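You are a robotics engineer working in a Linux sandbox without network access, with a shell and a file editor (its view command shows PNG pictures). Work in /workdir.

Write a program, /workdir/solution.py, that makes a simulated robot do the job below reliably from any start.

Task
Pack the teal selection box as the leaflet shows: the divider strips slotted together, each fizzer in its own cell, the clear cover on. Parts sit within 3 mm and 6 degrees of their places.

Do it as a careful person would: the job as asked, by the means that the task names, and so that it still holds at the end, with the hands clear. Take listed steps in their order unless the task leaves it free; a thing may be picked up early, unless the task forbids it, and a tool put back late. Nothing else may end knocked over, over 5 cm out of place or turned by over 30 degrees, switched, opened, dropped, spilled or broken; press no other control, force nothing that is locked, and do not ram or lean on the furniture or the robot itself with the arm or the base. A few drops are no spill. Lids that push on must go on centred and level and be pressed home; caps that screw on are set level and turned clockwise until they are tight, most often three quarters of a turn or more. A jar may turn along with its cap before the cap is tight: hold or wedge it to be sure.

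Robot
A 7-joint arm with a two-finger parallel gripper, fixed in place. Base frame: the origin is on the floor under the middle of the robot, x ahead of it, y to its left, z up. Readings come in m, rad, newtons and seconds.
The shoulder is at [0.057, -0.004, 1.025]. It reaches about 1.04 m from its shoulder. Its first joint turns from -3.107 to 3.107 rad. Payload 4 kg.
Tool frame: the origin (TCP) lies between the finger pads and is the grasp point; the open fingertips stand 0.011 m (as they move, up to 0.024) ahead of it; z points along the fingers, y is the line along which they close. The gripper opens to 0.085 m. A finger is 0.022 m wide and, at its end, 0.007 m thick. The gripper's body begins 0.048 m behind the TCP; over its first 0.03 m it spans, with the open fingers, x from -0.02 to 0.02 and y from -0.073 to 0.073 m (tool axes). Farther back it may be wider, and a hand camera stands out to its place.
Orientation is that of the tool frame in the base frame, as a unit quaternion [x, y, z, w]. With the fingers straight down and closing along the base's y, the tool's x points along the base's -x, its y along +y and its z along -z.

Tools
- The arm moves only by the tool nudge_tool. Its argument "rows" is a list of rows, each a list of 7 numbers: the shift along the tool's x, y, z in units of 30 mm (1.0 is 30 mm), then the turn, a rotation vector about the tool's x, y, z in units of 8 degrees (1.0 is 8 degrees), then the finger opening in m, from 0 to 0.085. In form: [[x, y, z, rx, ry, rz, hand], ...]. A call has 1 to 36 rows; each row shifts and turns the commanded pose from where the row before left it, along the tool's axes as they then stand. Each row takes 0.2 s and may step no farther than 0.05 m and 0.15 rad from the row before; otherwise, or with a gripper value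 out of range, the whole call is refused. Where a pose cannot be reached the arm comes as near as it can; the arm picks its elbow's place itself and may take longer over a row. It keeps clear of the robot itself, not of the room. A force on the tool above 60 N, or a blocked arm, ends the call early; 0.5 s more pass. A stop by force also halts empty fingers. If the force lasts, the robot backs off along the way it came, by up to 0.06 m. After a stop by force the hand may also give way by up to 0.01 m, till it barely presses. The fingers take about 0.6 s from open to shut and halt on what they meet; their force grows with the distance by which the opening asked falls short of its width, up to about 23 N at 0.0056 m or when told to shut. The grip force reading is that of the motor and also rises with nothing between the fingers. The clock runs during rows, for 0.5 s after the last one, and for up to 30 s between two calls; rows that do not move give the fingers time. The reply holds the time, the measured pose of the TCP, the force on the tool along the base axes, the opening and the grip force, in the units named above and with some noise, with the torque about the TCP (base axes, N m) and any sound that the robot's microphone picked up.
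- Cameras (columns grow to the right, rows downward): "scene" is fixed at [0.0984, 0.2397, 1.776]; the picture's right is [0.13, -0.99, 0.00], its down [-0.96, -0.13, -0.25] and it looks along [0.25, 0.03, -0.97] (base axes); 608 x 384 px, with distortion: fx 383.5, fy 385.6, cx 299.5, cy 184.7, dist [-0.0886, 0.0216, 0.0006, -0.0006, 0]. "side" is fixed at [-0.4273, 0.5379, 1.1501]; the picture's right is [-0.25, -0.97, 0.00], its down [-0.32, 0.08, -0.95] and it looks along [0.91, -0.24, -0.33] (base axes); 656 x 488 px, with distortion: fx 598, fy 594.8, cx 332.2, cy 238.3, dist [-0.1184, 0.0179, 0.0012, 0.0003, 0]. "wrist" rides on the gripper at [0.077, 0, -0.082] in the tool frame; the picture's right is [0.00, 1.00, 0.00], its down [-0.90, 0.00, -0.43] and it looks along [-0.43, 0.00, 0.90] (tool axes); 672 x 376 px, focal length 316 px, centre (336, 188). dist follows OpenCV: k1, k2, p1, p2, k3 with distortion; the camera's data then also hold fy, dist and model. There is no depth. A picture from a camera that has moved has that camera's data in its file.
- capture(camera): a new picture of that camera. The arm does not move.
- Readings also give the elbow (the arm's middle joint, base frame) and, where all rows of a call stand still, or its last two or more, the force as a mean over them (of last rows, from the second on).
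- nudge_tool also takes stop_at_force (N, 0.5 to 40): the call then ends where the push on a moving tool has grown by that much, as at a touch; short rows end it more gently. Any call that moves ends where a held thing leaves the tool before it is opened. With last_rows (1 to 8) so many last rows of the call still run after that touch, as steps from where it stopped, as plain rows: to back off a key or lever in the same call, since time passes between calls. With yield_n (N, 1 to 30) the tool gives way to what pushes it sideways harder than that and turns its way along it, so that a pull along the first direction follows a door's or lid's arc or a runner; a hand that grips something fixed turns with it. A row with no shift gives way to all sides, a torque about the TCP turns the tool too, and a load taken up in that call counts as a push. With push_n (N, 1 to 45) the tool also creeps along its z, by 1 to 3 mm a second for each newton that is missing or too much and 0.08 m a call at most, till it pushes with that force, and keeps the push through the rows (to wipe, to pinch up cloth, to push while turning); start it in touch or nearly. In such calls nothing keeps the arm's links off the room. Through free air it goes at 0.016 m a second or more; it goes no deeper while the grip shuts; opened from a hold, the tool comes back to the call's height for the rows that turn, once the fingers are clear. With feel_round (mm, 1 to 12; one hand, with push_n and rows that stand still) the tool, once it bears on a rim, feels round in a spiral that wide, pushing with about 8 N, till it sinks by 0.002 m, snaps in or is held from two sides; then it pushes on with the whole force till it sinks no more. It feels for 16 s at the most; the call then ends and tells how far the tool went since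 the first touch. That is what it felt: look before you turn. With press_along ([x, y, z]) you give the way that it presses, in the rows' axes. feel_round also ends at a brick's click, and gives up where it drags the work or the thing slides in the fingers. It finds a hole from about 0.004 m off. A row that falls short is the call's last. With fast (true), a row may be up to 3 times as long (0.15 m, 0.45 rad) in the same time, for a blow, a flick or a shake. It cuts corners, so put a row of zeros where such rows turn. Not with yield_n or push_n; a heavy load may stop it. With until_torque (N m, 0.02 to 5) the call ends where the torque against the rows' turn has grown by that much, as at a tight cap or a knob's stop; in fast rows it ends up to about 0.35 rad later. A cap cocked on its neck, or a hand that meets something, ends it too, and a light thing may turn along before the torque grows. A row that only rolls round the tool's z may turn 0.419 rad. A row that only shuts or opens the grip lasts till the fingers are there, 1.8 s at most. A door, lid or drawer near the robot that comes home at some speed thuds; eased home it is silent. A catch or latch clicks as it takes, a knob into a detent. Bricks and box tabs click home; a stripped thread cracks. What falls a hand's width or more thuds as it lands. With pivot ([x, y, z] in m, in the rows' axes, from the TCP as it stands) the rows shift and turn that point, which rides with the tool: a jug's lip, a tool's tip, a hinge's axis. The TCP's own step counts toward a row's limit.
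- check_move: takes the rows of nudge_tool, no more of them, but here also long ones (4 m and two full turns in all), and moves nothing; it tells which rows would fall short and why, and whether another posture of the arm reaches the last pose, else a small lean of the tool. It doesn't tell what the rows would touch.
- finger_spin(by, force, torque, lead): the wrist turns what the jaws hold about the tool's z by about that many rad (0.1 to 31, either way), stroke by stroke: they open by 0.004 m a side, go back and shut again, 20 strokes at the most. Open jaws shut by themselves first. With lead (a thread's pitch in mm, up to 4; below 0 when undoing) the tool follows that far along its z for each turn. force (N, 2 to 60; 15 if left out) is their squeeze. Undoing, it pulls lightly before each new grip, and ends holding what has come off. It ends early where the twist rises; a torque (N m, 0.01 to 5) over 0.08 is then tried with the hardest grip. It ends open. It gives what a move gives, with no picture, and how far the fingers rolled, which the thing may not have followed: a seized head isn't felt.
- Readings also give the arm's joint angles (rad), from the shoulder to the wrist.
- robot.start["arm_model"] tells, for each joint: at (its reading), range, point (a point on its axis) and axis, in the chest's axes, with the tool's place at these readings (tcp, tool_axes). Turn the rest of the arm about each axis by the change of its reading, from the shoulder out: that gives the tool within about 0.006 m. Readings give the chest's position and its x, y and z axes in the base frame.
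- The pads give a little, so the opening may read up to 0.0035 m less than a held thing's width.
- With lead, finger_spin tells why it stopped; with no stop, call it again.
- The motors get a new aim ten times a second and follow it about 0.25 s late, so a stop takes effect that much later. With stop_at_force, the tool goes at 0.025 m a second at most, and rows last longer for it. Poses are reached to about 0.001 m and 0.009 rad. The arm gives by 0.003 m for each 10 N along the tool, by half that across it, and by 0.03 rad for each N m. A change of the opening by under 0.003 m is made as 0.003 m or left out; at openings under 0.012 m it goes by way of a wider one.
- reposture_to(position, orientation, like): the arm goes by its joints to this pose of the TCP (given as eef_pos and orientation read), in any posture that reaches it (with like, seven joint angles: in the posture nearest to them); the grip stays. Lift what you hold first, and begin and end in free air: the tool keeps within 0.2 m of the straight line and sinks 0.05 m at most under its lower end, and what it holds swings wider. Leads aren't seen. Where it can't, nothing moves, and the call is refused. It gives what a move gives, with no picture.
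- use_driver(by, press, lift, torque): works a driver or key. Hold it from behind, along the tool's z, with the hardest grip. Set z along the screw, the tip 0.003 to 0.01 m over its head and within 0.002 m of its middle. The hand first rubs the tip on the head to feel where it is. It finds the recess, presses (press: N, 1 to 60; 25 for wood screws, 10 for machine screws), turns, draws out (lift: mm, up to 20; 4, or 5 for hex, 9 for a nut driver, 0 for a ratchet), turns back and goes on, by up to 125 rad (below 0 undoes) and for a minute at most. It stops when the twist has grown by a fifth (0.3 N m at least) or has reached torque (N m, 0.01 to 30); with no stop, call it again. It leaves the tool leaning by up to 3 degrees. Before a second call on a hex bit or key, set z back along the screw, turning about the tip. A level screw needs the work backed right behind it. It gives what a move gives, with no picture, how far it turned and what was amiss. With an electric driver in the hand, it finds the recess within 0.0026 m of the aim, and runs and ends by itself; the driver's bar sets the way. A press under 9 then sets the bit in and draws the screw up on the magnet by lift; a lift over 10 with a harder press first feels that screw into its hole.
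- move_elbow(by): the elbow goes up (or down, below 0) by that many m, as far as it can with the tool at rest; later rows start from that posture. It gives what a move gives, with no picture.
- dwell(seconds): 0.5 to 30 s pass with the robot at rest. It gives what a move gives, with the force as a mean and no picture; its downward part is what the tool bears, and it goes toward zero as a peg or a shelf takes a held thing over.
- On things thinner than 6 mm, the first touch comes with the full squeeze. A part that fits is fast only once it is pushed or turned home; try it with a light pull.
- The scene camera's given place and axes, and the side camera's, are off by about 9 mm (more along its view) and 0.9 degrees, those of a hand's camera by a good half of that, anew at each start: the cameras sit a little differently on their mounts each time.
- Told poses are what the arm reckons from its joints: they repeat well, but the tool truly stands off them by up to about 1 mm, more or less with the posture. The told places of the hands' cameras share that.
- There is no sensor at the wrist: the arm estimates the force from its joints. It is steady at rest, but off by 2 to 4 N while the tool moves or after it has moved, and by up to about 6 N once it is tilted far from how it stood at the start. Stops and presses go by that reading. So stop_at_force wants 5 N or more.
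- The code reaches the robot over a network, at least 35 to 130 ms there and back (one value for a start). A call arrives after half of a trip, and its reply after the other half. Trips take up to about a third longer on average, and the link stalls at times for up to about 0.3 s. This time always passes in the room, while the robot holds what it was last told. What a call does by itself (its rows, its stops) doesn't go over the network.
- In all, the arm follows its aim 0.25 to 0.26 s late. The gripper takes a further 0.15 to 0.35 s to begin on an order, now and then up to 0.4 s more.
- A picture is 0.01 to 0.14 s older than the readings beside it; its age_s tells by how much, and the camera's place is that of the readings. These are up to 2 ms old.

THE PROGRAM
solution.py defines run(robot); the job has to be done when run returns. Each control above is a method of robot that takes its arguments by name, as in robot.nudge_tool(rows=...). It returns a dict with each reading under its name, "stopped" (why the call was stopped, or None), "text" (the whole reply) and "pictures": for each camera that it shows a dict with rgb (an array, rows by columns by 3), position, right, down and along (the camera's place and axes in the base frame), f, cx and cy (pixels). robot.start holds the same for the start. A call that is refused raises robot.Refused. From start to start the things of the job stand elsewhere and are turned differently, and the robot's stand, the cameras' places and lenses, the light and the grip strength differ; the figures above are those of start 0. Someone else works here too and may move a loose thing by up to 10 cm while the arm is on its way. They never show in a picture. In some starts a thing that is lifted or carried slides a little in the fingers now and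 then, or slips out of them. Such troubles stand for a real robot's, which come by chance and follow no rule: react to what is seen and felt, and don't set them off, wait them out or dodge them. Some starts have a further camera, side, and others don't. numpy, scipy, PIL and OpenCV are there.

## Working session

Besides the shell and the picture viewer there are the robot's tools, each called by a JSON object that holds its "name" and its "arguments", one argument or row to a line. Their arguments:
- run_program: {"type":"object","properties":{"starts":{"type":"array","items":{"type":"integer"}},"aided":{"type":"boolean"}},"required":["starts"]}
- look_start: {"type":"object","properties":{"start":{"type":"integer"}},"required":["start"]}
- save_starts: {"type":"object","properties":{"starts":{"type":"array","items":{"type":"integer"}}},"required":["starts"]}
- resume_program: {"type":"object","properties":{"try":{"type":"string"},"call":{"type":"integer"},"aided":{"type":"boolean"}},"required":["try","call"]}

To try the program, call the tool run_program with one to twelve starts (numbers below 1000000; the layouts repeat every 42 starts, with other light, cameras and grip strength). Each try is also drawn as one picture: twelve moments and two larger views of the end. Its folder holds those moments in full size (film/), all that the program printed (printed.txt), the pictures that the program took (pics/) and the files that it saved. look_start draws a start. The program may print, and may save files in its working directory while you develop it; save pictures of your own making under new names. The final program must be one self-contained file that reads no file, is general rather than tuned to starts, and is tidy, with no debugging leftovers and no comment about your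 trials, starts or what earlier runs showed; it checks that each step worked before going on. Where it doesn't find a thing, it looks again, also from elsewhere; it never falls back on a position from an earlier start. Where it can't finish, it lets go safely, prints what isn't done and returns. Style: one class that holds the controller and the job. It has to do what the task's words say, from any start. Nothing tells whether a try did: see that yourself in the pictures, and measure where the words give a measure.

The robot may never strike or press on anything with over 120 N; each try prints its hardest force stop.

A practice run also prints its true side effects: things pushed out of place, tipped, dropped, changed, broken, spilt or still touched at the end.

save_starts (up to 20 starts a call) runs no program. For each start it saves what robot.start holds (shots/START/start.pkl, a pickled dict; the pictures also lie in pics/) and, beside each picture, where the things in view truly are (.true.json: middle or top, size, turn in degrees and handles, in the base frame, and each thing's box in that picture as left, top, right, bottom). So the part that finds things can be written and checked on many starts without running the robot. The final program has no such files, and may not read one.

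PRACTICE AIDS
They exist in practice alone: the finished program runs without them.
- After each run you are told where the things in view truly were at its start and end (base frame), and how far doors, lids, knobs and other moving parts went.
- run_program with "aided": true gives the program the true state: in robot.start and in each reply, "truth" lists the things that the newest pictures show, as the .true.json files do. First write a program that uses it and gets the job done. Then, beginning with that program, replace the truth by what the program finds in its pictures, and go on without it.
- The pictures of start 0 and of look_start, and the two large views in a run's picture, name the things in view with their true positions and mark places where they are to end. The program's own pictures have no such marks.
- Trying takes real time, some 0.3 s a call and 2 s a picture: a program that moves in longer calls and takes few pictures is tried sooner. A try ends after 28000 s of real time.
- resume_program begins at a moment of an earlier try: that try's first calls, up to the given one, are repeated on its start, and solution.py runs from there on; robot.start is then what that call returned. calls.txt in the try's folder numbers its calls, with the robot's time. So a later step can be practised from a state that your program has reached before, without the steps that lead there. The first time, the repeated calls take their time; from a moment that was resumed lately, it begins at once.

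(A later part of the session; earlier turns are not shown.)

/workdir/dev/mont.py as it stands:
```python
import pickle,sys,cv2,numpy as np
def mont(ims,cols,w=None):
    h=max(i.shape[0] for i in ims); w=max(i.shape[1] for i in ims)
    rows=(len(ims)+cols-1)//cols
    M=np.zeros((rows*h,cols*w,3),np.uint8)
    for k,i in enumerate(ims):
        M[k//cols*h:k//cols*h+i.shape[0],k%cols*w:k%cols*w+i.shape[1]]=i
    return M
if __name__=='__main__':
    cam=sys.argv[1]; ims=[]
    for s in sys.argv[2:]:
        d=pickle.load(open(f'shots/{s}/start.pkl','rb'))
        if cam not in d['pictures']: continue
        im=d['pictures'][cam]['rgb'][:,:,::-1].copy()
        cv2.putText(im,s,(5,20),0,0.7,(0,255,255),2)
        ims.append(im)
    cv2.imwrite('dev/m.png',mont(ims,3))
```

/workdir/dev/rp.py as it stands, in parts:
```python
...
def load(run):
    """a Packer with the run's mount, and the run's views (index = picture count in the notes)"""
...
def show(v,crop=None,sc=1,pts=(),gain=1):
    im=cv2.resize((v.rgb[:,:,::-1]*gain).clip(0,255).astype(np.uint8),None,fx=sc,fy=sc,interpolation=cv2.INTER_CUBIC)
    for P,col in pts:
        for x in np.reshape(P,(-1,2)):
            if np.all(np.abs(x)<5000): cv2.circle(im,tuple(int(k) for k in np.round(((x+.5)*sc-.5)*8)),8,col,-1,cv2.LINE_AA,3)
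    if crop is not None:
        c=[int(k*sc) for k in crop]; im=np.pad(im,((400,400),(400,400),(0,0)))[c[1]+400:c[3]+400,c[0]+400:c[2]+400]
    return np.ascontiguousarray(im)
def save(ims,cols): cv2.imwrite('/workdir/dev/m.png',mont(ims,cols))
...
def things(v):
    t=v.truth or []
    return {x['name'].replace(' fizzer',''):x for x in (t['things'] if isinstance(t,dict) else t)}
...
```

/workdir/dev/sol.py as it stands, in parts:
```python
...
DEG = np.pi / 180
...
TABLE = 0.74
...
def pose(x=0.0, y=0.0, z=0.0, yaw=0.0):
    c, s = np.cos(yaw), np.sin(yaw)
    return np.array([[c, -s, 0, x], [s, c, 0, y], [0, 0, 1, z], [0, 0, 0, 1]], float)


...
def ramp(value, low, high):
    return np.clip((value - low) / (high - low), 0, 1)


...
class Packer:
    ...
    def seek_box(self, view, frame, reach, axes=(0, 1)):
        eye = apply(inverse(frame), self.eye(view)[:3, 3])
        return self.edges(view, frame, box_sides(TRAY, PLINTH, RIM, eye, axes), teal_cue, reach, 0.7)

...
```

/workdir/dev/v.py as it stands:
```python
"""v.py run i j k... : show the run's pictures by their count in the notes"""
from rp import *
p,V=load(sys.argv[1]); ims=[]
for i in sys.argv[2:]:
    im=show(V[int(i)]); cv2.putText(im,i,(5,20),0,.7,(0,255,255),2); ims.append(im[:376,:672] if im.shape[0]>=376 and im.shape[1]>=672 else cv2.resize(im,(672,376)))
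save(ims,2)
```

```bash
cd /workdir; cat runs/014_start42/notes.txt | cut -c1-230 | sed -n 1,140p
```

```text
21/9 calibration [2.91 0.56 1.49] [0.30 -0.31 -0.23] [1.00 1.00 1.00 0.89 1.00 1.00 0.99] 0.18 <466.3 358.9 740.0 | 0.00 0.00 136.11>
23/10 label 0.90 0.00
25/11 rack 0.82 <641.5 83.7 769.5 | 0.00 0.00 -47.07>
27/12 strip long strip <640.7 84.3 769.5 | -0.00 -0.00 -46.47> 0.98 <-1.0 -0.2 -0.0 | -0.00 -0.00 0.59> | true-est [-0.70 -0.30 -0.50] yaw 0.5 tilt 0/0.0
29/13 strip long strip <640.8 84.4 769.5 | -0.00 -0.00 -46.48> 0.96 <0.0 0.1 -0.0 | -0.00 0.00 -0.01> | true-est [-0.80 -0.40 -0.50] yaw 0.5 tilt 0/0.0
31/13 at grasp <-0.8 -0.2 0.3 | -0.32 0.14 -0.33>
32/13 gripped long strip <641.0 84.6 769.5 | -0.00 -0.00 -46.48> 0.0024 0.0030 34.50 <-32.2 0.0 11.3 | -179.74 -0.28 0.02> | true-est [-1.00 -0.60 -0.50] yaw 0.5 tilt 0/0.0
36/14 held long strip <465.9 358.5 835.1 | 0.06 -0.07 -43.41> 1.00 <0.3 0.2 -0.0 | 0.00 0.00 0.05> | true-est [-0.90 -0.50 -0.10] yaw 0.4 tilt 0/0.0
36/14 box 1.00 [1.00 1.00] <-0.5 -0.2 0.0 | 0.00 0.00 -0.06>
38/15 held long strip <465.3 358.0 795.8 | -0.13 0.03 -43.98> 1.00 <0.0 0.0 0.0 | -0.00 0.00 -0.00> | true-est [-1.30 -0.00 0.20] yaw -0.0 tilt 0/0.0
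38/15 box 1.00 [1.00 1.00] <0.2 -0.4 0.0 | 0.00 -0.00 0.02>
42/15 eased 0.0008 <0.2 0.1 -0.2 | -0.11 0.04 0.26> [-0.60 0.00 4.10] [-0.0300 0.0500 -0.15]
46/16 box 1.00 [0.0500 1.00] <-0.2 0.1 -0.0 | 0.00 0.00 -0.02>
46/16 box 1.00 [0.0500 1.00] <-0.3 0.1 -0.0 | 0.00 0.00 -0.02>
50/18 box 1.00 [0.10 1.00] <0.1 -0.4 -0.0 | -0.00 0.00 -0.07>
50/18 box 1.00 [0.10 1.00] <0.1 -0.4 -0.0 | -0.00 0.00 -0.07>
52/19 check 0.99
52/19 misplacement long strip <465.8 358.7 765.9 | 0.00 0.01 -43.90> <0.2 0.1 -0.1 | 0.00 0.01 -0.11> | true-est [-0.80 -0.70 0.10] yaw -0.1 tilt 0/0.0
54/20 strip middle strip <582.1 112.6 769.5 | 0.00 0.00 -46.43> 1.00 <-0.6 -0.8 0.0 | -0.00 0.00 0.64> | true-est [-1.10 -0.60 0.50] yaw 0.4 tilt 0/0.0
56/21 strip middle strip <582.6 112.4 769.5 | 0.00 0.00 -46.51> 0.97 <0.5 0.1 0.0 | -0.00 0.00 -0.08> | true-est [-1.60 -0.40 0.50] yaw 0.5 tilt 0/0.0
58/21 at grasp <-0.1 -0.2 0.2 | -0.05 -0.11 0.16>
59/21 gripped middle strip <582.7 112.4 769.5 | 0.00 0.00 -46.51> 0.0024 0.0030 34.50 <18.1 0.0 11.6 | -179.95 0.25 0.17> | true-est [-1.70 -0.40 0.50] yaw 0.5 tilt 0/0.0
62/22 held middle strip <464.5 358.4 835.2 | -0.37 -0.17 46.41> 0.97 <-0.4 -0.0 -0.0 | -0.00 0.00 -0.17> | true-est [-1.60 -1.30 -0.20] yaw -0.4 tilt 0/0.4
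62/22 box 1.00 [1.00 1.00] <0.2 0.1 -0.0 | 0.00 -0.00 -0.07>
64/23 held middle strip <465.1 357.9 795.6 | -0.03 -0.17 46.27> 1.00 <0.0 0.0 0.0 | -0.00 0.00 -0.06> | true-est [-1.20 -0.90 -0.60] yaw -0.3 tilt 0/0.1
64/23 box 0.99 [1.00 0.99] <-0.2 -0.1 0.0 | -0.00 -0.00 -0.02>
68/23 eased 0.0008 <-0.2 -0.3 0.0 | -0.06 0.06 -0.12> [-1.10 0.00 3.70] [-0.14 -0.29 -0.0700]
72/24 box 0.98 [1.00 0.98] <0.0 -0.7 -0.0 | 0.00 -0.00 0.24>
74/25 box 0.98 [1.00 0.98] <-0.1 0.0 -0.0 | 0.00 -0.00 -0.03>
74/25 check 1.00
74/25 misplacement middle strip <465.2 358.6 766.4 | -0.08 0.18 46.23> <0.3 0.1 0.4 | -0.00 0.19 -0.08> | true-est [-1.20 -0.60 -0.40] yaw -0.2 tilt 0/0.2
76/26 strip left strip <666.3 24.1 769.5 | 0.00 0.00 -46.42> 1.00 <-0.5 0.6 0.0 | -0.00 0.00 0.65> | true-est [-1.30 -0.10 0.50] yaw 0.4 tilt 0/0.0
78/27 strip left strip <666.5 23.7 769.5 | 0.00 0.00 -46.43> 0.94 <0.4 -0.1 0.0 | -0.00 0.00 -0.01> | true-est [-1.50 0.30 0.50] yaw 0.4 tilt 0/0.0
80/27 at grasp <0.3 -0.2 0.1 | -0.09 -0.21 -0.02>
81/27 gripped left strip <666.6 23.8 769.5 | 0.00 0.00 -46.43> 0.0024 0.0030 34.20 <17.9 0.0 11.9 | 179.85 0.03 0.09> | true-est [-1.60 0.20 0.50] yaw 0.4 tilt 0/0.0
84/28 held left strip <426.5 393.3 834.7 | -0.12 -0.22 46.20> 1.00 <-0.5 0.0 0.0 | -0.00 0.00 -0.07> | true-est [-0.50 -1.30 0.30] yaw -0.2 tilt 0/0.2
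84/28 box 1.00 [1.00 1.00] <0.1 -0.3 -0.0 | 0.00 0.00 -0.03>
86/29 held left strip <427.5 393.0 795.4 | -0.13 -0.22 46.14> 1.00 <0.0 0.0 -0.0 | -0.00 0.00 -0.01> | true-est [-1.50 -1.00 0.60] yaw -0.1 tilt 0/0.2
86/29 box 0.99 [1.00 0.98] <-0.0 0.1 -0.0 | 0.00 0.00 -0.01>
90/29 eased 0.0008 <0.5 0.3 0.2 | -0.05 -0.02 -0.18> [-1.60 -0.50 3.00] [0.20 -0.29 0.0100]
94/30 box 0.99 [1.00 0.98] <0.2 -0.4 0.0 | -0.00 -0.00 0.26>
96/31 box 0.99 [1.00 0.98] <0.0 0.1 -0.0 | 0.00 -0.00 0.07>
96/31 check 0.98
96/31 misplacement left strip <428.0 394.3 766.3 | -0.04 0.09 46.59> <1.0 -0.1 0.3 | -0.00 0.10 -0.02> | true-est [-1.00 -1.20 -0.30] yaw 0.4 tilt 0/0.1
98/32 strip right strip <607.8 52.4 769.5 | 0.00 0.00 -46.56> 0.99 <0.0 -0.1 0.0 | -0.00 0.00 0.51> | true-est [-0.80 -0.40 0.50] yaw 0.6 tilt 0/0.0
100/33 strip right strip <607.7 52.1 769.5 | 0.00 0.00 -46.53> 0.94 <0.1 -0.2 0.0 | -0.00 0.00 0.03> | true-est [-0.70 -0.10 0.50] yaw 0.5 tilt 0/0.0
102/33 at grasp <-0.7 -0.2 -0.5 | 0.11 -0.05 0.14>
103/33 gripped right strip <607.8 52.3 769.5 | 0.00 0.00 -46.53> 0.0024 0.0030 34.20 <18.7 0.0 12.5 | 179.89 -0.22 -0.07> | true-est [-0.80 -0.30 0.50] yaw 0.5 tilt 0/0.0
106/34 held right strip <502.2 322.4 836.5 | 0.32 -0.04 46.60> 1.00 <-0.5 -0.0 0.0 | -0.00 -0.00 -0.18> | true-est [-1.20 -1.40 0.50] yaw 0.4 tilt 1/0.3
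106/34 box 1.00 [1.00 1.00] <-0.3 0.2 -0.0 | 0.00 -0.00 0.01>
108/35 held right strip <502.5 322.3 795.3 | -0.10 0.21 46.54> 1.00 <0.0 0.0 0.0 | 0.00 0.00 -0.02> | true-est [-1.40 -1.20 0.70] yaw 0.5 tilt 0/0.2
108/35 box 1.00 [1.00 1.00] <-0.0 -0.0 0.0 | -0.00 0.00 -0.03>
112/35 eased 0.0008 <0.3 0.2 0.0 | -0.36 0.06 0.09> [-0.30 0.20 3.10] [0.00 -0.0500 -0.0700]
116/36 box 0.99 [1.00 0.98] <0.6 -0.3 -0.0 | 0.00 0.00 -0.01>
118/37 box 1.00 [1.00 1.00] <-0.1 -0.1 -0.0 | 0.00 0.00 -0.08>
118/37 check 0.99
118/37 misplacement right strip <503.1 322.1 766.3 | -0.08 0.18 46.53> <0.5 -0.0 0.3 | -0.00 0.19 0.02> | true-est [-1.10 -1.00 -0.30] yaw 0.5 tilt 0/0.2
120/38 leads [[0.87 [0.25 0.48 0.76]] [0.35 [0.23 0.42 0.76]]]
127/41 fits [[1 0.92 0.94] [1 0.92 0.94] [1 0.92 0.94] [1 0.91 0.94] [1 0.91 0.94] [1 0.91 0.94] [1 0.91 0.94]]
127/41 fizzer heart fizzer <251.0 479.7 762.4 | -0.00 -0.00 -50.82> 0.90 | true-est [-1.00 -0.70 0.60] yaw -0.2 tilt 0/0.0
127/41 misplacement heart fizzer <251.0 479.7 762.4 | -0.00 -0.00 -50.82> <-161.3 -85.1 2.4 | -0.00 0.00 -7.33> | true-est [-1.00 -0.70 0.60] yaw -0.2 tilt 0/0.0
127/41 grasp 0.82 <251.0 479.7 790.3 | 77.24 162.58 -0.00> <-0.0 0.0 27.8 | 0.00 180.00 0.00> [0.0331 0.0461 True]
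129/42 before grasp heart fizzer <251.2 479.5 762.4 | -0.00 -0.00 -51.05> 0.95 <0.3 0.0 -0.0 | 0.00 -0.00 -0.23> | true-est [-1.20 -0.50 0.60] yaw 0.1 tilt 0/0.0
131/42 at grasp <-0.1 0.4 0.1 | 0.05 -0.15 0.03>
132/42 gripped heart fizzer <251.6 479.8 762.4 | -0.00 -0.00 -51.05> 0.0332 0.0331 39.90 <0.1 0.0 28.0 | -0.05 -179.90 -0.08> | true-est [-1.60 -0.80 0.60] yaw 0.1 tilt 0/0.0
135/43 held heart fizzer <427.8 429.8 806.0 | -0.03 -0.26 -44.18> 0.88 <1.1 0.3 -1.3 | 0.01 -0.26 -0.76> | true-est [-2.80 0.20 2.00] yaw 0.2 tilt 0/0.2
135/43 box 0.80 [0.52 1.00] <0.0 0.0 0.0 | -0.00 0.00 0.03>
135/43 box 0.80 [0.52 1.00] <0.0 0.0 0.0 | -0.00 0.00 0.03>
137/43 placed <0.2 0.1 -3.8 | 0.05 0.10 0.05> <0.2 0.1 0.2 | 0.05 0.10 0.05>
143/44 box 1.00 [1.00 1.00] <0.1 -0.2 -0.0 | 0.00 -0.00 -0.04>
143/44 check 1.00
143/44 misplacement heart fizzer <427.0 429.6 760.0 | 0.00 -0.00 -47.12> <0.7 -0.2 0.0 | 0.00 0.00 -3.62> | true-est [-0.90 -0.60 0.00] yaw 0.1 tilt 0/0.0
152/47 fits [[1 0.93 0.95] [1 0.93 0.95] [1 0.92 0.95] [1 0.93 0.95] [1 0.93 0.95] [1 0.93 0.95] [1 0.93 0.95]]
152/47 fizzer star fizzer <390.1 496.8 762.6 | -0.00 0.00 32.50> 0.91 | true-est [-1.20 -1.10 0.40] yaw -0.5 tilt 0/0.0
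152/47 misplacement star fizzer <390.1 496.8 762.6 | -0.00 0.00 32.50> <-16.4 125.4 2.6 | 0.00 0.00 3.99> | true-est [-1.20 -1.10 0.40] yaw -0.5 tilt 0/0.0
152/47 grasp 0.20 <391.6 496.2 790.0 | 148.79 101.30 -0.00> <0.0 -1.6 27.4 | 171.19 55.62 0.00> [0.0367 0.0497 True]
154/48 before grasp star fizzer <390.1 496.7 762.6 | -0.00 0.00 31.98> 0.89 <-0.0 -0.0 -0.0 | -0.00 0.00 -0.51> | true-est [-1.20 -1.10 0.40] yaw 0.0 tilt 0/0.0
156/48 at grasp <-0.9 -0.0 0.5 | 0.06 -0.09 -0.10>
157/48 gripped star fizzer <390.3 496.7 762.6 | -0.00 0.00 31.98> 0.0364 0.0367 39.90 <1.0 -1.6 27.6 | -171.05 -55.58 -0.12> | true-est [-1.50 -1.00 0.40] yaw 0.0 tilt 0/0.0
160/49 held star fizzer <463.6 393.0 806.5 | -2.17 1.38 27.64> 0.91 <-1.2 -0.9 -0.9 | -1.42 1.87 -0.84> | true-est [-0.90 -0.40 1.60] yaw -0.6 tilt 0/2.5
160/49 box 1.00 [1.00 1.00] <-0.1 0.7 -0.0 | -0.00 0.00 0.04>
162/49 placed <-0.3 -0.5 -4.4 | 0.07 0.32 0.12> <-0.3 -0.5 -0.3 | 0.07 0.32 0.12>
167/50 box 1.00 [1.00 1.00] <0.1 -0.5 -0.0 | 0.00 -0.00 0.03>
167/50 check 1.00
167/50 misplacement star fizzer <464.6 395.4 760.0 | 0.00 -0.00 -46.02> <-0.5 0.7 0.0 | -0.00 -0.00 -2.59> | true-est [-2.70 -0.50 0.00] yaw 0.0 tilt 0/0.0
174/53 fits [[89 0.96 0.96] [89 0.96 0.96] [88 0.90 0.84] [88 0.90 0.84] [91 0.76 0.76] [91 0.76 0.76] [91 0.76 0.76]]
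174/53 fizzer egg fizzer <187.3 437.0 754.0 | 106.26 46.08 -114.97> 0.96 | true-est [-1.30 -1.00 0.00] yaw -4.2 tilt 90/89.2
174/53 misplacement egg fizzer <187.3 437.0 754.0 | 106.26 46.08 -114.97> <-282.6 -159.7 -6.0 | 71.98 72.37 -86.28> | true-est [-1.30 -1.00 0.00] yaw -4.2 tilt 90/89.2
174/53 grasp 12.47 <185.9 436.2 772.7 | -53.11 166.98 2.32> <0.0 -0.1 18.8 | 127.44 12.95 115.13> [0.0375 0.0505 False]
180/55 before grasp egg fizzer <187.5 437.3 754.0 | 106.26 46.08 -114.97> 0.75 <0.0 -0.1 -0.4 | 0.00 0.00 -0.00> | true-est [-1.50 -1.30 0.00] yaw -4.2 tilt 90/89.2
182/55 at grasp <0.3 -0.2 -0.6 | 0.30 -0.08 0.21>
183/55 gripped egg fizzer <187.8 436.8 754.0 | 106.26 46.08 -114.97> 0.0368 0.0375 39.50 <0.5 -0.1 19.7 | 127.40 13.40 114.96> | true-est [-1.80 -0.80 0.00] yaw -4.2 tilt 90/89.2
184/55 set down 5.50 <473.4 205.4 772.1 | -32.58 -121.60 -16.96> <459.2 213.5 761.2 | -36.87 6.02 134.38> 29.11
198/58 fits [[0 0.97 1.00] [0 0.97 1.00] [0 0.97 1.00] [0 0.96 0.99] [0 0.96 0.99] [2 0.93 0.96] [2 0.93 0.96]]
198/58 fizzer egg fizzer <471.1 206.2 755.8 | 0.00 0.00 135.32> 0.96 | true-est [-1.10 -1.20 0.20] yaw 0.7 tilt 0/0.0
198/58 misplacement egg fizzer <471.1 206.2 755.8 | 0.00 0.00 135.32> <82.3 -132.2 -4.2 | 0.00 0.00 178.74> | true-est [-1.10 -1.20 0.20] yaw 0.7 tilt 0/0.0
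198/58 grasp 4.82 <471.1 206.2 783.9 | 69.34 -166.11 -0.00> <0.0 0.0 28.1 | 127.28 127.28 0.00> [0.0303 0.0433 True]
202/59 before grasp egg fizzer <471.2 206.1 755.8 | 0.00 -0.00 135.27> 0.98 <-0.1 0.1 0.0 | -0.00 -0.00 -0.05> | true-est [-1.20 -1.10 0.20] yaw 0.7 tilt 0/0.0
204/59 at grasp <0.1 -0.4 0.6 | 0.11 0.04 0.13>
205/59 gripped egg fizzer <471.4 205.8 755.8 | 0.00 -0.00 135.27> 0.0308 0.0303 39.10 <0.1 0.0 27.7 | 127.35 127.06 -0.07> | true-est [-1.40 -0.80 0.20] yaw 0.7 tilt 0/0.0
210/60 held egg fizzer <502.0 358.1 806.1 | -1.64 0.54 -43.55> 0.84 <-0.0 0.0 -0.5 | -1.54 0.04 0.04> | true-est [-1.00 -1.10 0.90] yaw 0.6 tilt 0/1.7
210/60 box 1.00 [1.00 1.00] <0.1 0.2 -0.0 | -0.00 -0.00 -0.10>
212/60 placed <-0.5 -0.2 -4.6 | -0.11 -0.04 -0.32> <-0.5 -0.2 -0.0 | -0.11 -0.04 -0.32>
217/61 box 1.00 [1.00 1.00] <-0.2 -0.1 -0.0 | 0.00 -0.00 0.08>
217/61 check 1.00
217/61 misplacement egg fizzer <501.4 357.6 760.0 | 0.00 -0.00 -43.33> <0.2 -1.5 0.0 | -0.00 0.00 0.12> | true-est [-1.40 -0.60 0.00] yaw 0.3 tilt 0/0.0
225/64 fits [[1 0.89 0.92] [1 0.88 0.91] [1 0.87 0.90] [2 0.86 0.89] [2 0.86 0.89] [2 0.85 0.88] [179 0.90 0.81]]
225/64 fizzer round fizzer <167.8 557.1 762.8 | -0.00 0.00 -4.12> 0.84 | true-est [-0.80 -1.10 0.20] yaw -4.9 tilt 0/0.0
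225/64 misplacement round fizzer <167.8 557.1 762.8 | -0.00 0.00 -4.12> <-416.4 141.0 2.8 | -0.00 0.00 9.32> | true-est [-0.80 -1.10 0.20] yaw -4.9 tilt 0/0.0
225/64 grasp 0.24 <167.8 557.1 790.5 | -159.02 -84.33 0.00> <0.0 0.0 27.6 | 155.88 90.00 -0.00> [0.0348 0.0478 True]
227/65 before grasp round fizzer <167.9 557.2 762.8 | -0.00 0.00 -4.13> 0.86 <0.0 0.1 -0.0 | -0.00 0.00 -0.01> | true-est [-0.90 -1.20 0.20] yaw -4.9 tilt 0/0.0
229/65 at grasp <0.5 0.1 -0.7 | 0.20 0.11 -0.08>
230/65 missed 0.00 0.0348
239/68 fits [[1 0.92 0.95] [0 0.92 0.95] [0 0.91 0.94] [0 0.90 0.93] [1 0.90 0.93] [1 0.88 0.91] [179 0.98 0.89]]
239/68 fizzer round fizzer <225.0 554.4 763.0 | -0.00 -0.00 -10.25> 0.88 | true-est [-1.00 -0.40 0.00] yaw 4.3 tilt 0/0.0
239/68 misplacement round fizzer <225.0 554.4 763.0 | -0.00 -0.00 -10.25> <-360.1 151.8 3.0 | -0.00 0.00 3.19> | true-est [-1.00 -0.40 0.00] yaw 4.3 tilt 0/0.0
239/68 grasp 0.21 <225.0 554.4 790.6 | 163.30 75.71 0.00> <0.0 0.0 27.6 | -155.88 -90.00 -0.00> [0.0348 0.0478 True]
241/69 before grasp round fizzer <224.9 554.5 763.0 | -0.00 -0.00 -10.17> 0.87 <-0.1 0.0 -0.0 | -0.00 0.00 0.08> | true-est [-0.90 -0.50 0.00] yaw 4.2 tilt 0/0.0
243/69 at grasp <-0.2 -0.5 -0.4 | 0.00 0.00 0.03>
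244/69 gripped round fizzer <224.6 554.8 763.0 | -0.00 -0.00 -10.17> 0.0348 0.0348 39.90 <0.2 -0.0 28.4 | 155.91 89.96 0.00> | true-est [-0.60 -0.80 0.00] yaw 4.2 tilt 0/0.0
247/70 held round fizzer <539.2 321.3 806.4 | -0.86 0.32 -13.32> 0.86 <-0.9 -1.5 -1.3 | -1.03 0.59 -0.03> | true-est [-0.20 0.70 1.60] yaw 11.3 tilt 0/0.9
247/70 box 1.00 [1.00 1.00] <-0.0 0.3 -0.0 | 0.00 -0.00 -0.01>
249/70 placed <0.5 -0.0 -3.2 | -0.01 -0.26 -0.15> <0.5 -0.0 0.3 | -0.01 -0.26 -0.15>
254/71 box 1.00 [1.00 1.00] <-0.0 -0.3 -0.0 | 0.00 0.00 0.04>
254/71 check 1.00
254/71 misplacement round fizzer <540.3 322.7 760.0 | 0.00 -0.00 -40.32> <0.6 -0.1 0.0 | -0.00 0.00 3.10> | true-est [-1.30 -0.70 0.00] yaw 11.3 tilt 0/0.0
261/74 fits [[2 0.89 0.89] [2 0.89 0.89] [2 0.89 0.89] [2 0.89 0.89] [2 0.89 0.89] [2 0.88 0.89] [2 0.88 0.88]]
261/74 fizzer clover fizzer <316.4 533.4 762.1 | -0.00 0.00 39.15> 0.84 | true-est [-1.40 -0.40 0.90] yaw -0.1 tilt 0/0.0
261/74 misplacement clover fizzer <316.4 533.4 762.1 | -0.00 0.00 39.15> <52.1 150.9 2.1 | 0.00 0.00 -7.44> | true-est [-1.40 -0.40 0.90] yaw -0.1 tilt 0/0.0
261/74 grasp 0.37 <316.4 533.4 790.3 | 133.61 120.62 -0.00> <0.0 0.0 28.1 | -166.30 -68.88 0.00> [0.0299 0.0429 True]
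263/75 before grasp clover fizzer <316.4 533.2 762.1 | -0.00 0.00 38.99> 0.83 <-0.2 -0.1 -0.0 | -0.00 0.00 -0.16> | true-est [-1.40 -0.20 0.90] yaw 0.0 tilt 0/0.0
265/75 at grasp <0.1 -0.1 -0.2 | -0.16 0.01 0.15>
266/75 gripped clover fizzer <316.4 533.2 762.1 | -0.00 0.00 38.99> 0.0288 0.0299 39.40 <-0.1 0.0 28.4 | -166.25 -68.61 -0.11> | true-est [-1.40 -0.20 0.90] yaw 0.0 tilt 0/0.0
269/76 held clover fizzer <390.0 391.2 808.2 | -5.07 1.86 46.35> 0.93 <-0.4 -0.3 0.1 | -3.69 3.71 -0.34> | true-est [-1.00 -0.20 1.80] yaw 0.7 tilt 0/5.3
269/76 box 0.99 [0.99 1.00] <0.1 -0.3 0.0 | 0.00 -0.00 0.00>
271/76 placed <-0.2 -0.1 -4.6 | -0.00 -0.01 -0.02> <-0.2 -0.1 -0.6 | -0.00 -0.01 -0.02>
276/77 box 1.00 [1.00 1.00] <-0.1 0.2 -0.0 | -0.00 -0.00 -0.02>
276/77 check 1.00
276/77 misplacement clover fizzer <390.5 392.0 760.0 | 0.00 -0.00 -43.35> <0.1 0.3 -0.0 | -0.00 0.00 0.09> | true-est [-0.50 -1.00 0.00] yaw 0.3 tilt 0/0.0
284/80 fits [[2 0.92 0.93] [2 0.92 0.93] [2 0.92 0.93] [2 0.92 0.93] [2 0.92 0.93] [2 0.92 0.93] [2 0.92 0.93]]
```

```bash
cd /workdir; cut -c1-220 runs/014_start51/notes.txt | head -30; for r in 42 43 45 46 52 66 67; do grep -E "gripped star|misplacement star" runs/014_start$r/notes.txt | sed -n 2,3p | cut -c1-200; done; cd dev; python3 v.py 014_51 11 12 13 14
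```

```text
21/9 calibration [2.42 -1.24 1.66] [-0.34 0.57 0.0606] [0.99 0.91 1.00 0.89 1.00 1.00 1.00] 0.20 <529.1 374.4 740.0 | 0.00 0.00 134.99>
23/10 label 0.90 0.00
25/11 rack 0.81 <659.9 141.0 769.5 | 0.00 0.00 -43.01>
27/12 strip long strip <661.0 140.7 769.5 | 0.00 0.00 -42.69> 1.00 <1.0 0.6 -0.0 | -0.00 0.00 0.32> | true-est [2.00 0.30 -0.50] yaw -0.3 tilt 0/0.0
29/13 strip long strip <661.1 140.9 769.5 | 0.00 0.00 -42.76> 0.91 <-0.1 0.2 -0.0 | 0.00 0.00 -0.07> | true-est [1.90 0.10 -0.50] yaw -0.2 tilt 0/0.0
31/13 STOP stopped in row 4: the force on the tool changed by as much as was asked; the commanded pose now lies on the row's line, as far along as the tool got
31/13 short <0.5 -0.5 -20.0 | -0.04 -0.11 0.16> [0.48 1.08 0.73 1.04 -0.68 1.24 -0.57]
31/13 at grasp <0.5 -0.5 -20.0 | -0.04 -0.11 0.16>
31/13 missed 0.0140 0.0030
36/14 rack 0.80 <661.1 141.0 769.5 | 0.00 0.00 -43.01>
38/15 strip long strip <661.0 140.9 769.5 | 0.00 0.00 -42.73> 0.99 <-0.1 -0.1 -0.0 | -0.00 0.00 0.29> | true-est [2.00 0.10 -0.50] yaw -0.3 tilt 0/0.0
40/16 strip long strip <661.2 140.4 769.5 | 0.00 0.00 -42.69> 0.93 <0.6 -0.2 0.0 | 0.00 0.00 0.04> | true-est [1.80 0.60 -0.50] yaw -0.3 tilt 0/0.0
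42/16 STOP stopped in row 3: the force on the tool changed by as much as was asked; the commanded pose now lies on the row's line, as far along as the tool got
42/16 short <-0.3 0.4 -19.6 | 0.11 -0.04 -0.13> [0.31 1.01 0.29 1.03 -0.27 1.13 -0.77]
42/16 at grasp <-0.3 0.4 -19.6 | 0.11 -0.04 -0.13>
42/16 missed 0.0140 0.0030
46/17 rack 0.79 <661.1 141.0 769.5 | 0.00 0.00 -43.01>
48/18 strip long strip <660.8 140.9 769.5 | 0.00 0.00 -42.74> 1.00 <-0.1 -0.3 0.0 | -0.00 0.00 0.27> | true-est [2.20 0.10 -0.50] yaw -0.3 tilt 0/0.0
50/19 strip long strip <660.8 141.0 769.5 | 0.00 0.00 -42.76> 0.94 <-0.1 0.0 -0.0 | 0.00 0.00 -0.02> | true-est [2.20 0.00 -0.50] yaw -0.2 tilt 0/0.0
52/19 STOP stopped in row 3: the force on the tool changed by as much as was asked; the commanded pose now lies on the row's line, as far along as the tool got
52/19 short <0.7 -0.8 -19.9 | 0.36 -0.02 0.16> [0.29 1.01 0.26 1.03 -0.25 1.12 -0.79]
52/19 at grasp <0.7 -0.8 -19.9 | 0.36 -0.02 0.16>
52/19 missed 0.0140 0.0030
56/20 rack 0.81 <661.1 141.0 769.5 | 0.00 0.00 -43.01>
58/21 strip long strip <661.4 140.6 769.5 | 0.00 0.00 -42.72> 0.98 <0.5 -0.1 -0.0 | -0.00 0.00 0.29> | true-est [1.60 0.40 -0.50] yaw -0.3 tilt 0/0.0
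60/22 strip long strip <661.1 140.8 769.5 | 0.00 0.00 -42.71> 0.97 <-0.4 -0.0 -0.0 | 0.00 0.00 0.01> | true-est [1.90 0.20 -0.50] yaw -0.3 tilt 0/0.0
62/22 STOP stopped in row 3: the force on the tool changed by as much as was asked; the commanded pose now lies on the row's line, as far along as the tool got
62/22 short <1.0 -0.2 -19.7 | 0.19 0.17 -0.01> [0.29 1.01 0.24 1.03 -0.23 1.12 -0.80]
62/22 at grasp <1.0 -0.2 -19.7 | 0.19 0.17 -0.01>
62/22 missed 0.0140 0.0030
157/48 gripped star fizzer <390.3 496.7 762.6 | -0.00 0.00 31.98> 0.0364 0.0367 39.90 <1.0 -1.6 27.6 | -171.05 -55.58 -0.12> | true-est [-1.50 -1.00 0.40] yaw 0.0 tilt 0/0.0
167/50 misplacement star fizzer <464.6 395.4 760.0 | 0.00 -0.00 -46.02> <-0.5 0.7 0.0 | -0.00 -0.00 -2.59> | true-est [-2.70 -0.50 0.00] yaw 0.0 tilt 0/0.0
181/53 gripped star fizzer <393.5 540.4 762.7 | 0.00 -0.00 -167.76> 0.0370 0.0367 38.60 <0.1 1.6 27.2 | 55.28 -171.29 -0.18> | true-est [-0.80 -0.90 0.30] yaw -0.2 tilt 0/0.0
191/55 misplacement star fizzer <502.8 448.0 760.0 | 0.00 0.00 -56.22> <-0.2 -1.7 0.0 | -0.00 0.00 -6.27> | true-est [-3.10 -2.80 0.00] yaw 0.2 tilt 0/0.0
178/51 gripped star fizzer <382.3 518.3 763.0 | -0.00 0.00 13.10> 0.0367 0.0367 37.10 <-0.2 -1.6 27.6 | -171.03 -55.71 -0.16> | true-est [-0.90 -1.80 -0.00] yaw 0.9 tilt 0/0.0
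188/53 misplacement star fizzer <487.9 410.0 760.0 | 0.00 0.00 -61.90> <0.3 0.7 0.0 | 0.00 0.00 -2.13> | true-est [-2.30 -1.70 -0.00] yaw -0.1 tilt 0/0.0
172/52 gripped star fizzer <450.8 398.1 762.9 | -0.00 0.00 21.94> 0.0368 0.0367 39.70 <0.7 -1.6 27.0 | 171.04 55.08 0.28> | true-est [0.80 1.50 0.10] yaw 0.1 tilt 0/0.0
182/54 misplacement star fizzer <549.1 286.4 760.0 | 0.00 -0.00 -37.68> <-0.0 -1.3 0.0 | -0.00 0.00 3.85> | true-est [-0.10 1.30 0.00] yaw -0.3 tilt 0/0.0
175/52 gripped star fizzer <293.0 766.9 759.5 | -12.40 -11.06 10.55> 0.0367 0.0367 21.80 <0.4 1.6 27.7 | 131.68 95.98 28.91> | true-est [-0.70 -0.40 0.80] yaw -1.8 tilt 17/16.6
192/56 misplacement star fizzer <461.0 417.3 760.0 | -0.00 0.00 -21.28> <-0.9 0.2 0.0 | -0.00 0.00 3.23> | true-est [-1.60 0.30 -0.00] yaw -0.7 tilt 0/0.0
182/51 gripped star fizzer <377.5 480.2 763.1 | 0.00 0.00 57.81> 0.0368 0.0367 38.20 <-0.3 -1.6 27.5 | -170.97 55.96 0.09> | true-est [0.90 1.00 -0.10] yaw 0.2 tilt 0/0.0
192/53 misplacement star fizzer <519.8 262.4 760.0 | -0.00 -0.00 156.52> <0.1 -0.2 0.0 | 0.00 0.00 2.95> | true-est [-0.10 2.10 -0.00] yaw -0.5 tilt 0/0.0
183/52 gripped star fizzer <393.4 554.3 763.0 | 0.00 0.00 25.83> 0.0367 0.0367 40.80 <-0.5 -1.6 27.5 | -171.23 -55.24 -0.53> | true-est [2.30 0.20 -0.00] yaw 0.2 tilt 0/0.0
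193/54 misplacement star fizzer <534.4 487.5 760.0 | 0.00 0.00 -44.48> <-0.2 0.2 0.0 | -0.00 0.00 2.72> | true-est [0.50 0.40 0.00] yaw 0.5 tilt 0/0.0
```

View /workdir/dev/m.png

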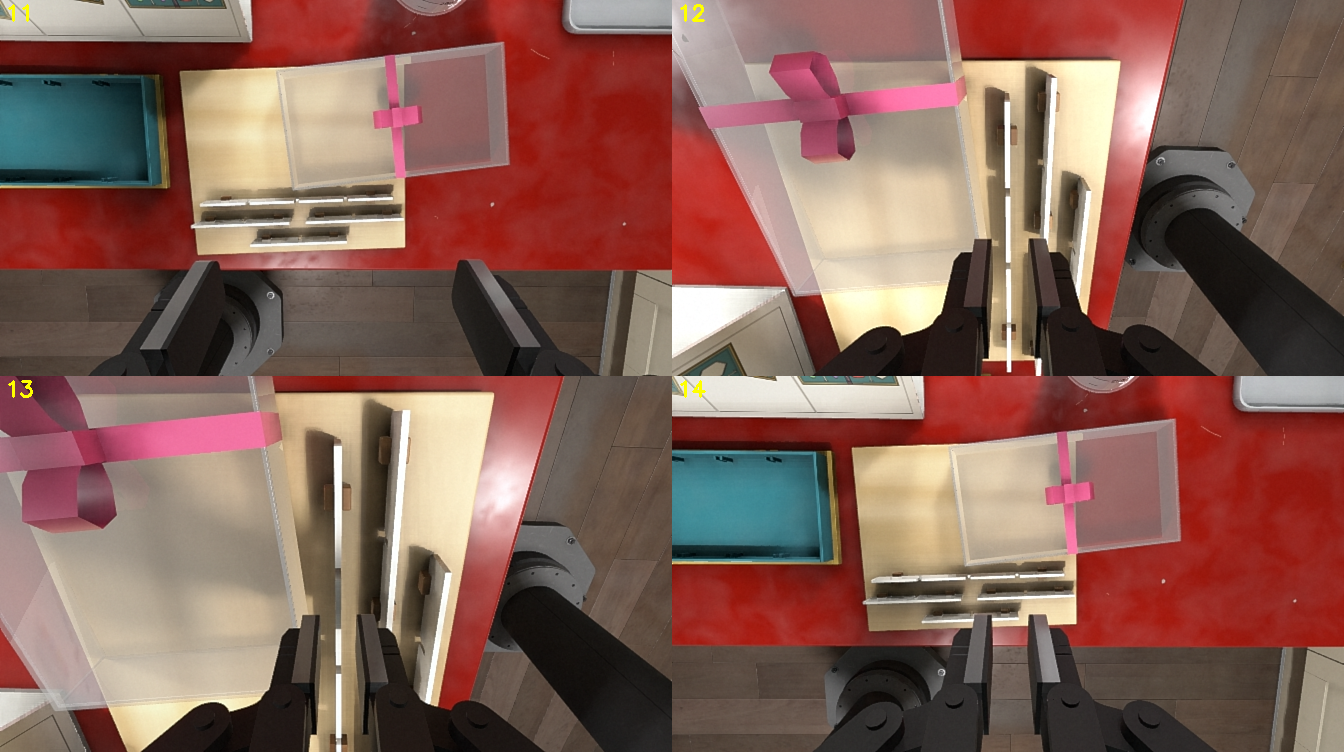

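```bash
cd /workdir; grep -n "cover" runs/014_start45/notes.txt | head -8 | cut -c1-200; tail -32 runs/014_start45/notes.txt | cut -c1-170 | head -24; grep -A12 "gripped cover" runs/014_start46/notes.txt | cut -c1-170
```

```text
198:378/105 cover spot 0.95 <702.0 218.9 747.5 | 0.00 0.00 132.00>
199:385/108 cover cover <702.1 219.7 747.7 | -0.02 -0.17 132.43> 0.91 | true-est [-1.10 0.30 -0.20] yaw -0.4 tilt 0/0.1
200:388/109 before grasp cover <702.0 219.6 747.7 | -0.02 -0.17 132.43> 0.77 <-0.0 0.2 -0.0 | -0.00 0.00 0.00> | true-est [-0.90 0.50 -0.20] yaw -0.4 tilt 0/0.1
202:391/109 gripped cover <701.7 219.3 747.7 | -0.02 -0.17 132.43> 0.0161 0.0180 36.40 <-10.5 -0.0 64.6 | -0.35 165.08 -0.03> | true-est [-0.70 0.80 -0.20] yaw -0.4 tilt 0/0.1
203:395/110 held cover <476.3 374.2 807.0 | 0.43 0.48 120.44> 0.93 <0.2 0.2 -5.2 | 0.17 -0.10 0.20> | true-est [-0.50 0.70 -0.50] yaw -0.4 tilt 0/0.5
206:406/114 held cover <477.1 375.1 812.9 | -0.06 -0.14 120.13> 0.93 <0.0 0.0 0.0 | 0.03 -0.01 -0.03> | true-est [-0.10 0.90 -0.40] yaw -0.1 tilt 0/0.0
209:416/118 held cover <477.2 373.7 813.3 | -0.18 0.34 120.21> 0.93 <-0.0 0.0 -0.1 | 0.00 0.07 -0.01> | true-est [-0.20 0.20 -0.80] yaw -0.2 tilt 0/0.3
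212:426/122 held cover <477.2 374.6 813.3 | 0.28 -0.16 120.01> 0.93 <0.1 0.0 0.1 | 0.06 -0.07 -0.00> | true-est [-0.30 0.50 -0.80] yaw -0.0 tilt 0/0.2
452/131 check 0.25
454/132 cover spot 0.99 <487.3 392.8 747.5 | 0.00 0.00 123.00>
461/135 cover cover <482.0 385.4 766.3 | 0.61 12.84 123.03> 0.92 | true-est [-0.50 0.40 -0.30] yaw 0.2 tilt 11/10.5
463/136 before grasp cover <482.3 385.6 766.2 | 0.61 12.84 123.04> 0.86 <0.0 -0.3 0.0 | 0.00 -0.00 0.02> | true-est [-0.80 0.20 -0.30] yaw 0.2 tilt 11/10.5
465/136 at grasp <-0.1 0.2 -0.3 | -0.06 0.20 0.17>
466/136 gripped cover <482.6 385.8 766.2 | 0.61 12.84 123.04> 0.0161 0.0180 36.70 <-10.7 0.0 64.4 | -178.38 0.12 -23.80> | true-est [-1.10 0.10 -0.20] yaw 0.2 tilt 11/10.
470/137 held cover <477.1 374.6 812.9 | 0.09 0.45 119.98> 0.77 <0.1 0.1 0.1 | 0.18 -0.07 0.01> | true-est [-0.20 0.30 -0.40] yaw 0.0 tilt 1/0.4
470/137 box 0.0943 [0.14 0.0714] <0.5 -0.2 -0.0 | 0.00 0.00 0.18>
470/137 box 0.0943 [0.14 0.0714] <0.5 -0.2 0.0 | 0.00 -0.00 0.22>
478/141 held cover <477.1 372.9 808.5 | -0.01 0.45 119.76> 0.76 <-0.1 -0.3 -4.4 | 0.10 0.02 -0.10> | true-est [-0.20 -0.10 -0.00] yaw 0.2 tilt 0/0.3
478/141 box 0.13 [0.11 0.14] <0.4 -0.3 0.0 | 0.00 0.00 0.14>
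478/141 box 0.13 [0.11 0.14] <0.4 -0.3 0.0 | -0.00 0.00 0.15>
486/145 held cover <477.4 373.2 813.2 | -0.02 0.18 120.06> 0.73 <-0.1 -0.0 -0.1 | 0.10 0.05 0.05> | true-est [-0.40 0.70 0.30] yaw -0.1 tilt 0/0.0
486/145 box 0.12 [0.14 0.11] <0.1 -0.5 0.0 | 0.00 0.00 0.15>
486/145 box 0.12 [0.14 0.11] <0.1 -0.5 0.0 | 0.00 -0.00 0.16>
495/149 held cover <477.4 373.2 812.7 | 0.06 0.28 120.08> 0.76 <-0.1 0.1 -0.1 | -0.09 -0.07 -0.04> | true-est [-0.40 0.70 -0.20] yaw -0.1 tilt 0/0.1
495/149 box 0.0849 [0.11 0.0714] <0.3 -0.6 0.0 | 0.00 0.00 0.16>
495/149 box 0.0755 [0.11 0.0714] <0.3 -0.7 0.0 | 0.00 -0.00 0.16>
504/153 held cover <477.3 374.2 813.0 | 0.09 0.08 119.91> 0.74 <-0.0 -0.0 -0.1 | -0.04 -0.03 0.03> | true-est [-0.30 0.80 -0.50] yaw 0.1 tilt 0/0.0
504/153 box 0.10 [0.00 0.16] <0.0 -0.2 0.0 | 0.00 0.00 0.15>
504/153 box 0.0943 [0.00 0.13] <0.0 -0.2 0.0 | 0.00 0.00 0.20>
512/157 held cover <477.6 373.8 813.5 | -0.12 -0.19 119.94> 0.74 <-0.1 -0.0 -0.0 | -0.18 0.02 0.00> | true-est [-0.60 0.20 0.00] yaw 0.1 tilt 0/0.0
512/157 box 0.11 [0.00 0.17] <0.0 -0.7 0.0 | 0.00 0.00 0.17>
512/157 box 0.10 [0.00 0.16] <0.0 -0.7 0.0 | 0.00 0.00 0.19>
333/95 gripped cover <843.8 17.4 745.3 | 3.09 1.72 132.71> 0.0160 0.0180 40.00 <-21.1 0.0 62.1 | -0.19 150.06 0.01> | true-est [-0.10 1.50 0.20] yaw 0.3 tilt 3/2.8
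337/96 held cover <551.2 249.9 812.7 | 0.78 -0.12 138.78> 0.95 <0.5 0.1 0.2 | 0.07 -0.52 0.13> | true-est [-0.40 1.20 -0.10] yaw 0.2 tilt 0/0.6
337/96 box 0.80 [1.00 0.72] <0.4 -0.2 -0.0 | -0.00 0.00 -0.06>
339/97 held cover <551.9 249.7 780.3 | -0.25 -0.41 138.24> 0.93 <-0.1 -0.1 -0.0 | -0.40 0.13 -0.04> | true-est [0.20 1.40 0.20] yaw -0.2 tilt 0/0.3
339/97 box 0.87 [1.00 0.81] <-0.1 -0.1 -0.0 | -0.00 0.00 0.01>
343/97 eased 0.0008 <-0.1 -0.6 -0.1 | 0.13 -0.13 0.11> [-0.30 0.40 2.30] [0.28 -0.10 -0.0700]
351/99 box 0.0931 [0.16 0.0795] <0.3 2.2 0.0 | -0.00 0.00 -0.26>
351/99 box 0.0961 [0.16 0.0787] <0.4 2.2 0.0 | -0.00 -0.00 -0.49>
351/99 check 0.99
351/99 misplacement cover <552.1 250.3 748.0 | -0.07 0.03 -41.50> <-0.2 0.4 0.0 | -0.08 -0.00 0.06> | true-est [-0.10 1.70 -0.50] yaw -0.5 tilt 0/0.1
```

```bash
cd /workdir/dev; cat > t15.py <<'E'
from rp import *
ims=[]
for run,i in (('014_45',110),('014_45',137),('014_46',96),('014_46',99)):
    p,V=load(run); v=V[i]; t=things(v)
    b=[x for k,x in t.items() if 'box' in k][0]; p.box=pose(*b['centre'][:2],TABLE,b['yaw']*DEG)
    pts,px,n,ok,seen=p.seek_box(v,p.box,5)
    ims.append(show(v,pts=[(px[ok&seen],(0,255,0)),(px[~ok&seen],(0,0,255))]))
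    rgb=v.rgb; r,g,bb=np.moveaxis(rgb,-1,0); s=(np.minimum(g,bb)-r)/(r+g+bb+12)
    ims.append(cv2.cvtColor((ramp(s,-.12,.12)*255).astype(np.uint8),cv2.COLOR_GRAY2BGR))
save(ims,2)
E
python3 t15.py
```

```text
(no output)
```

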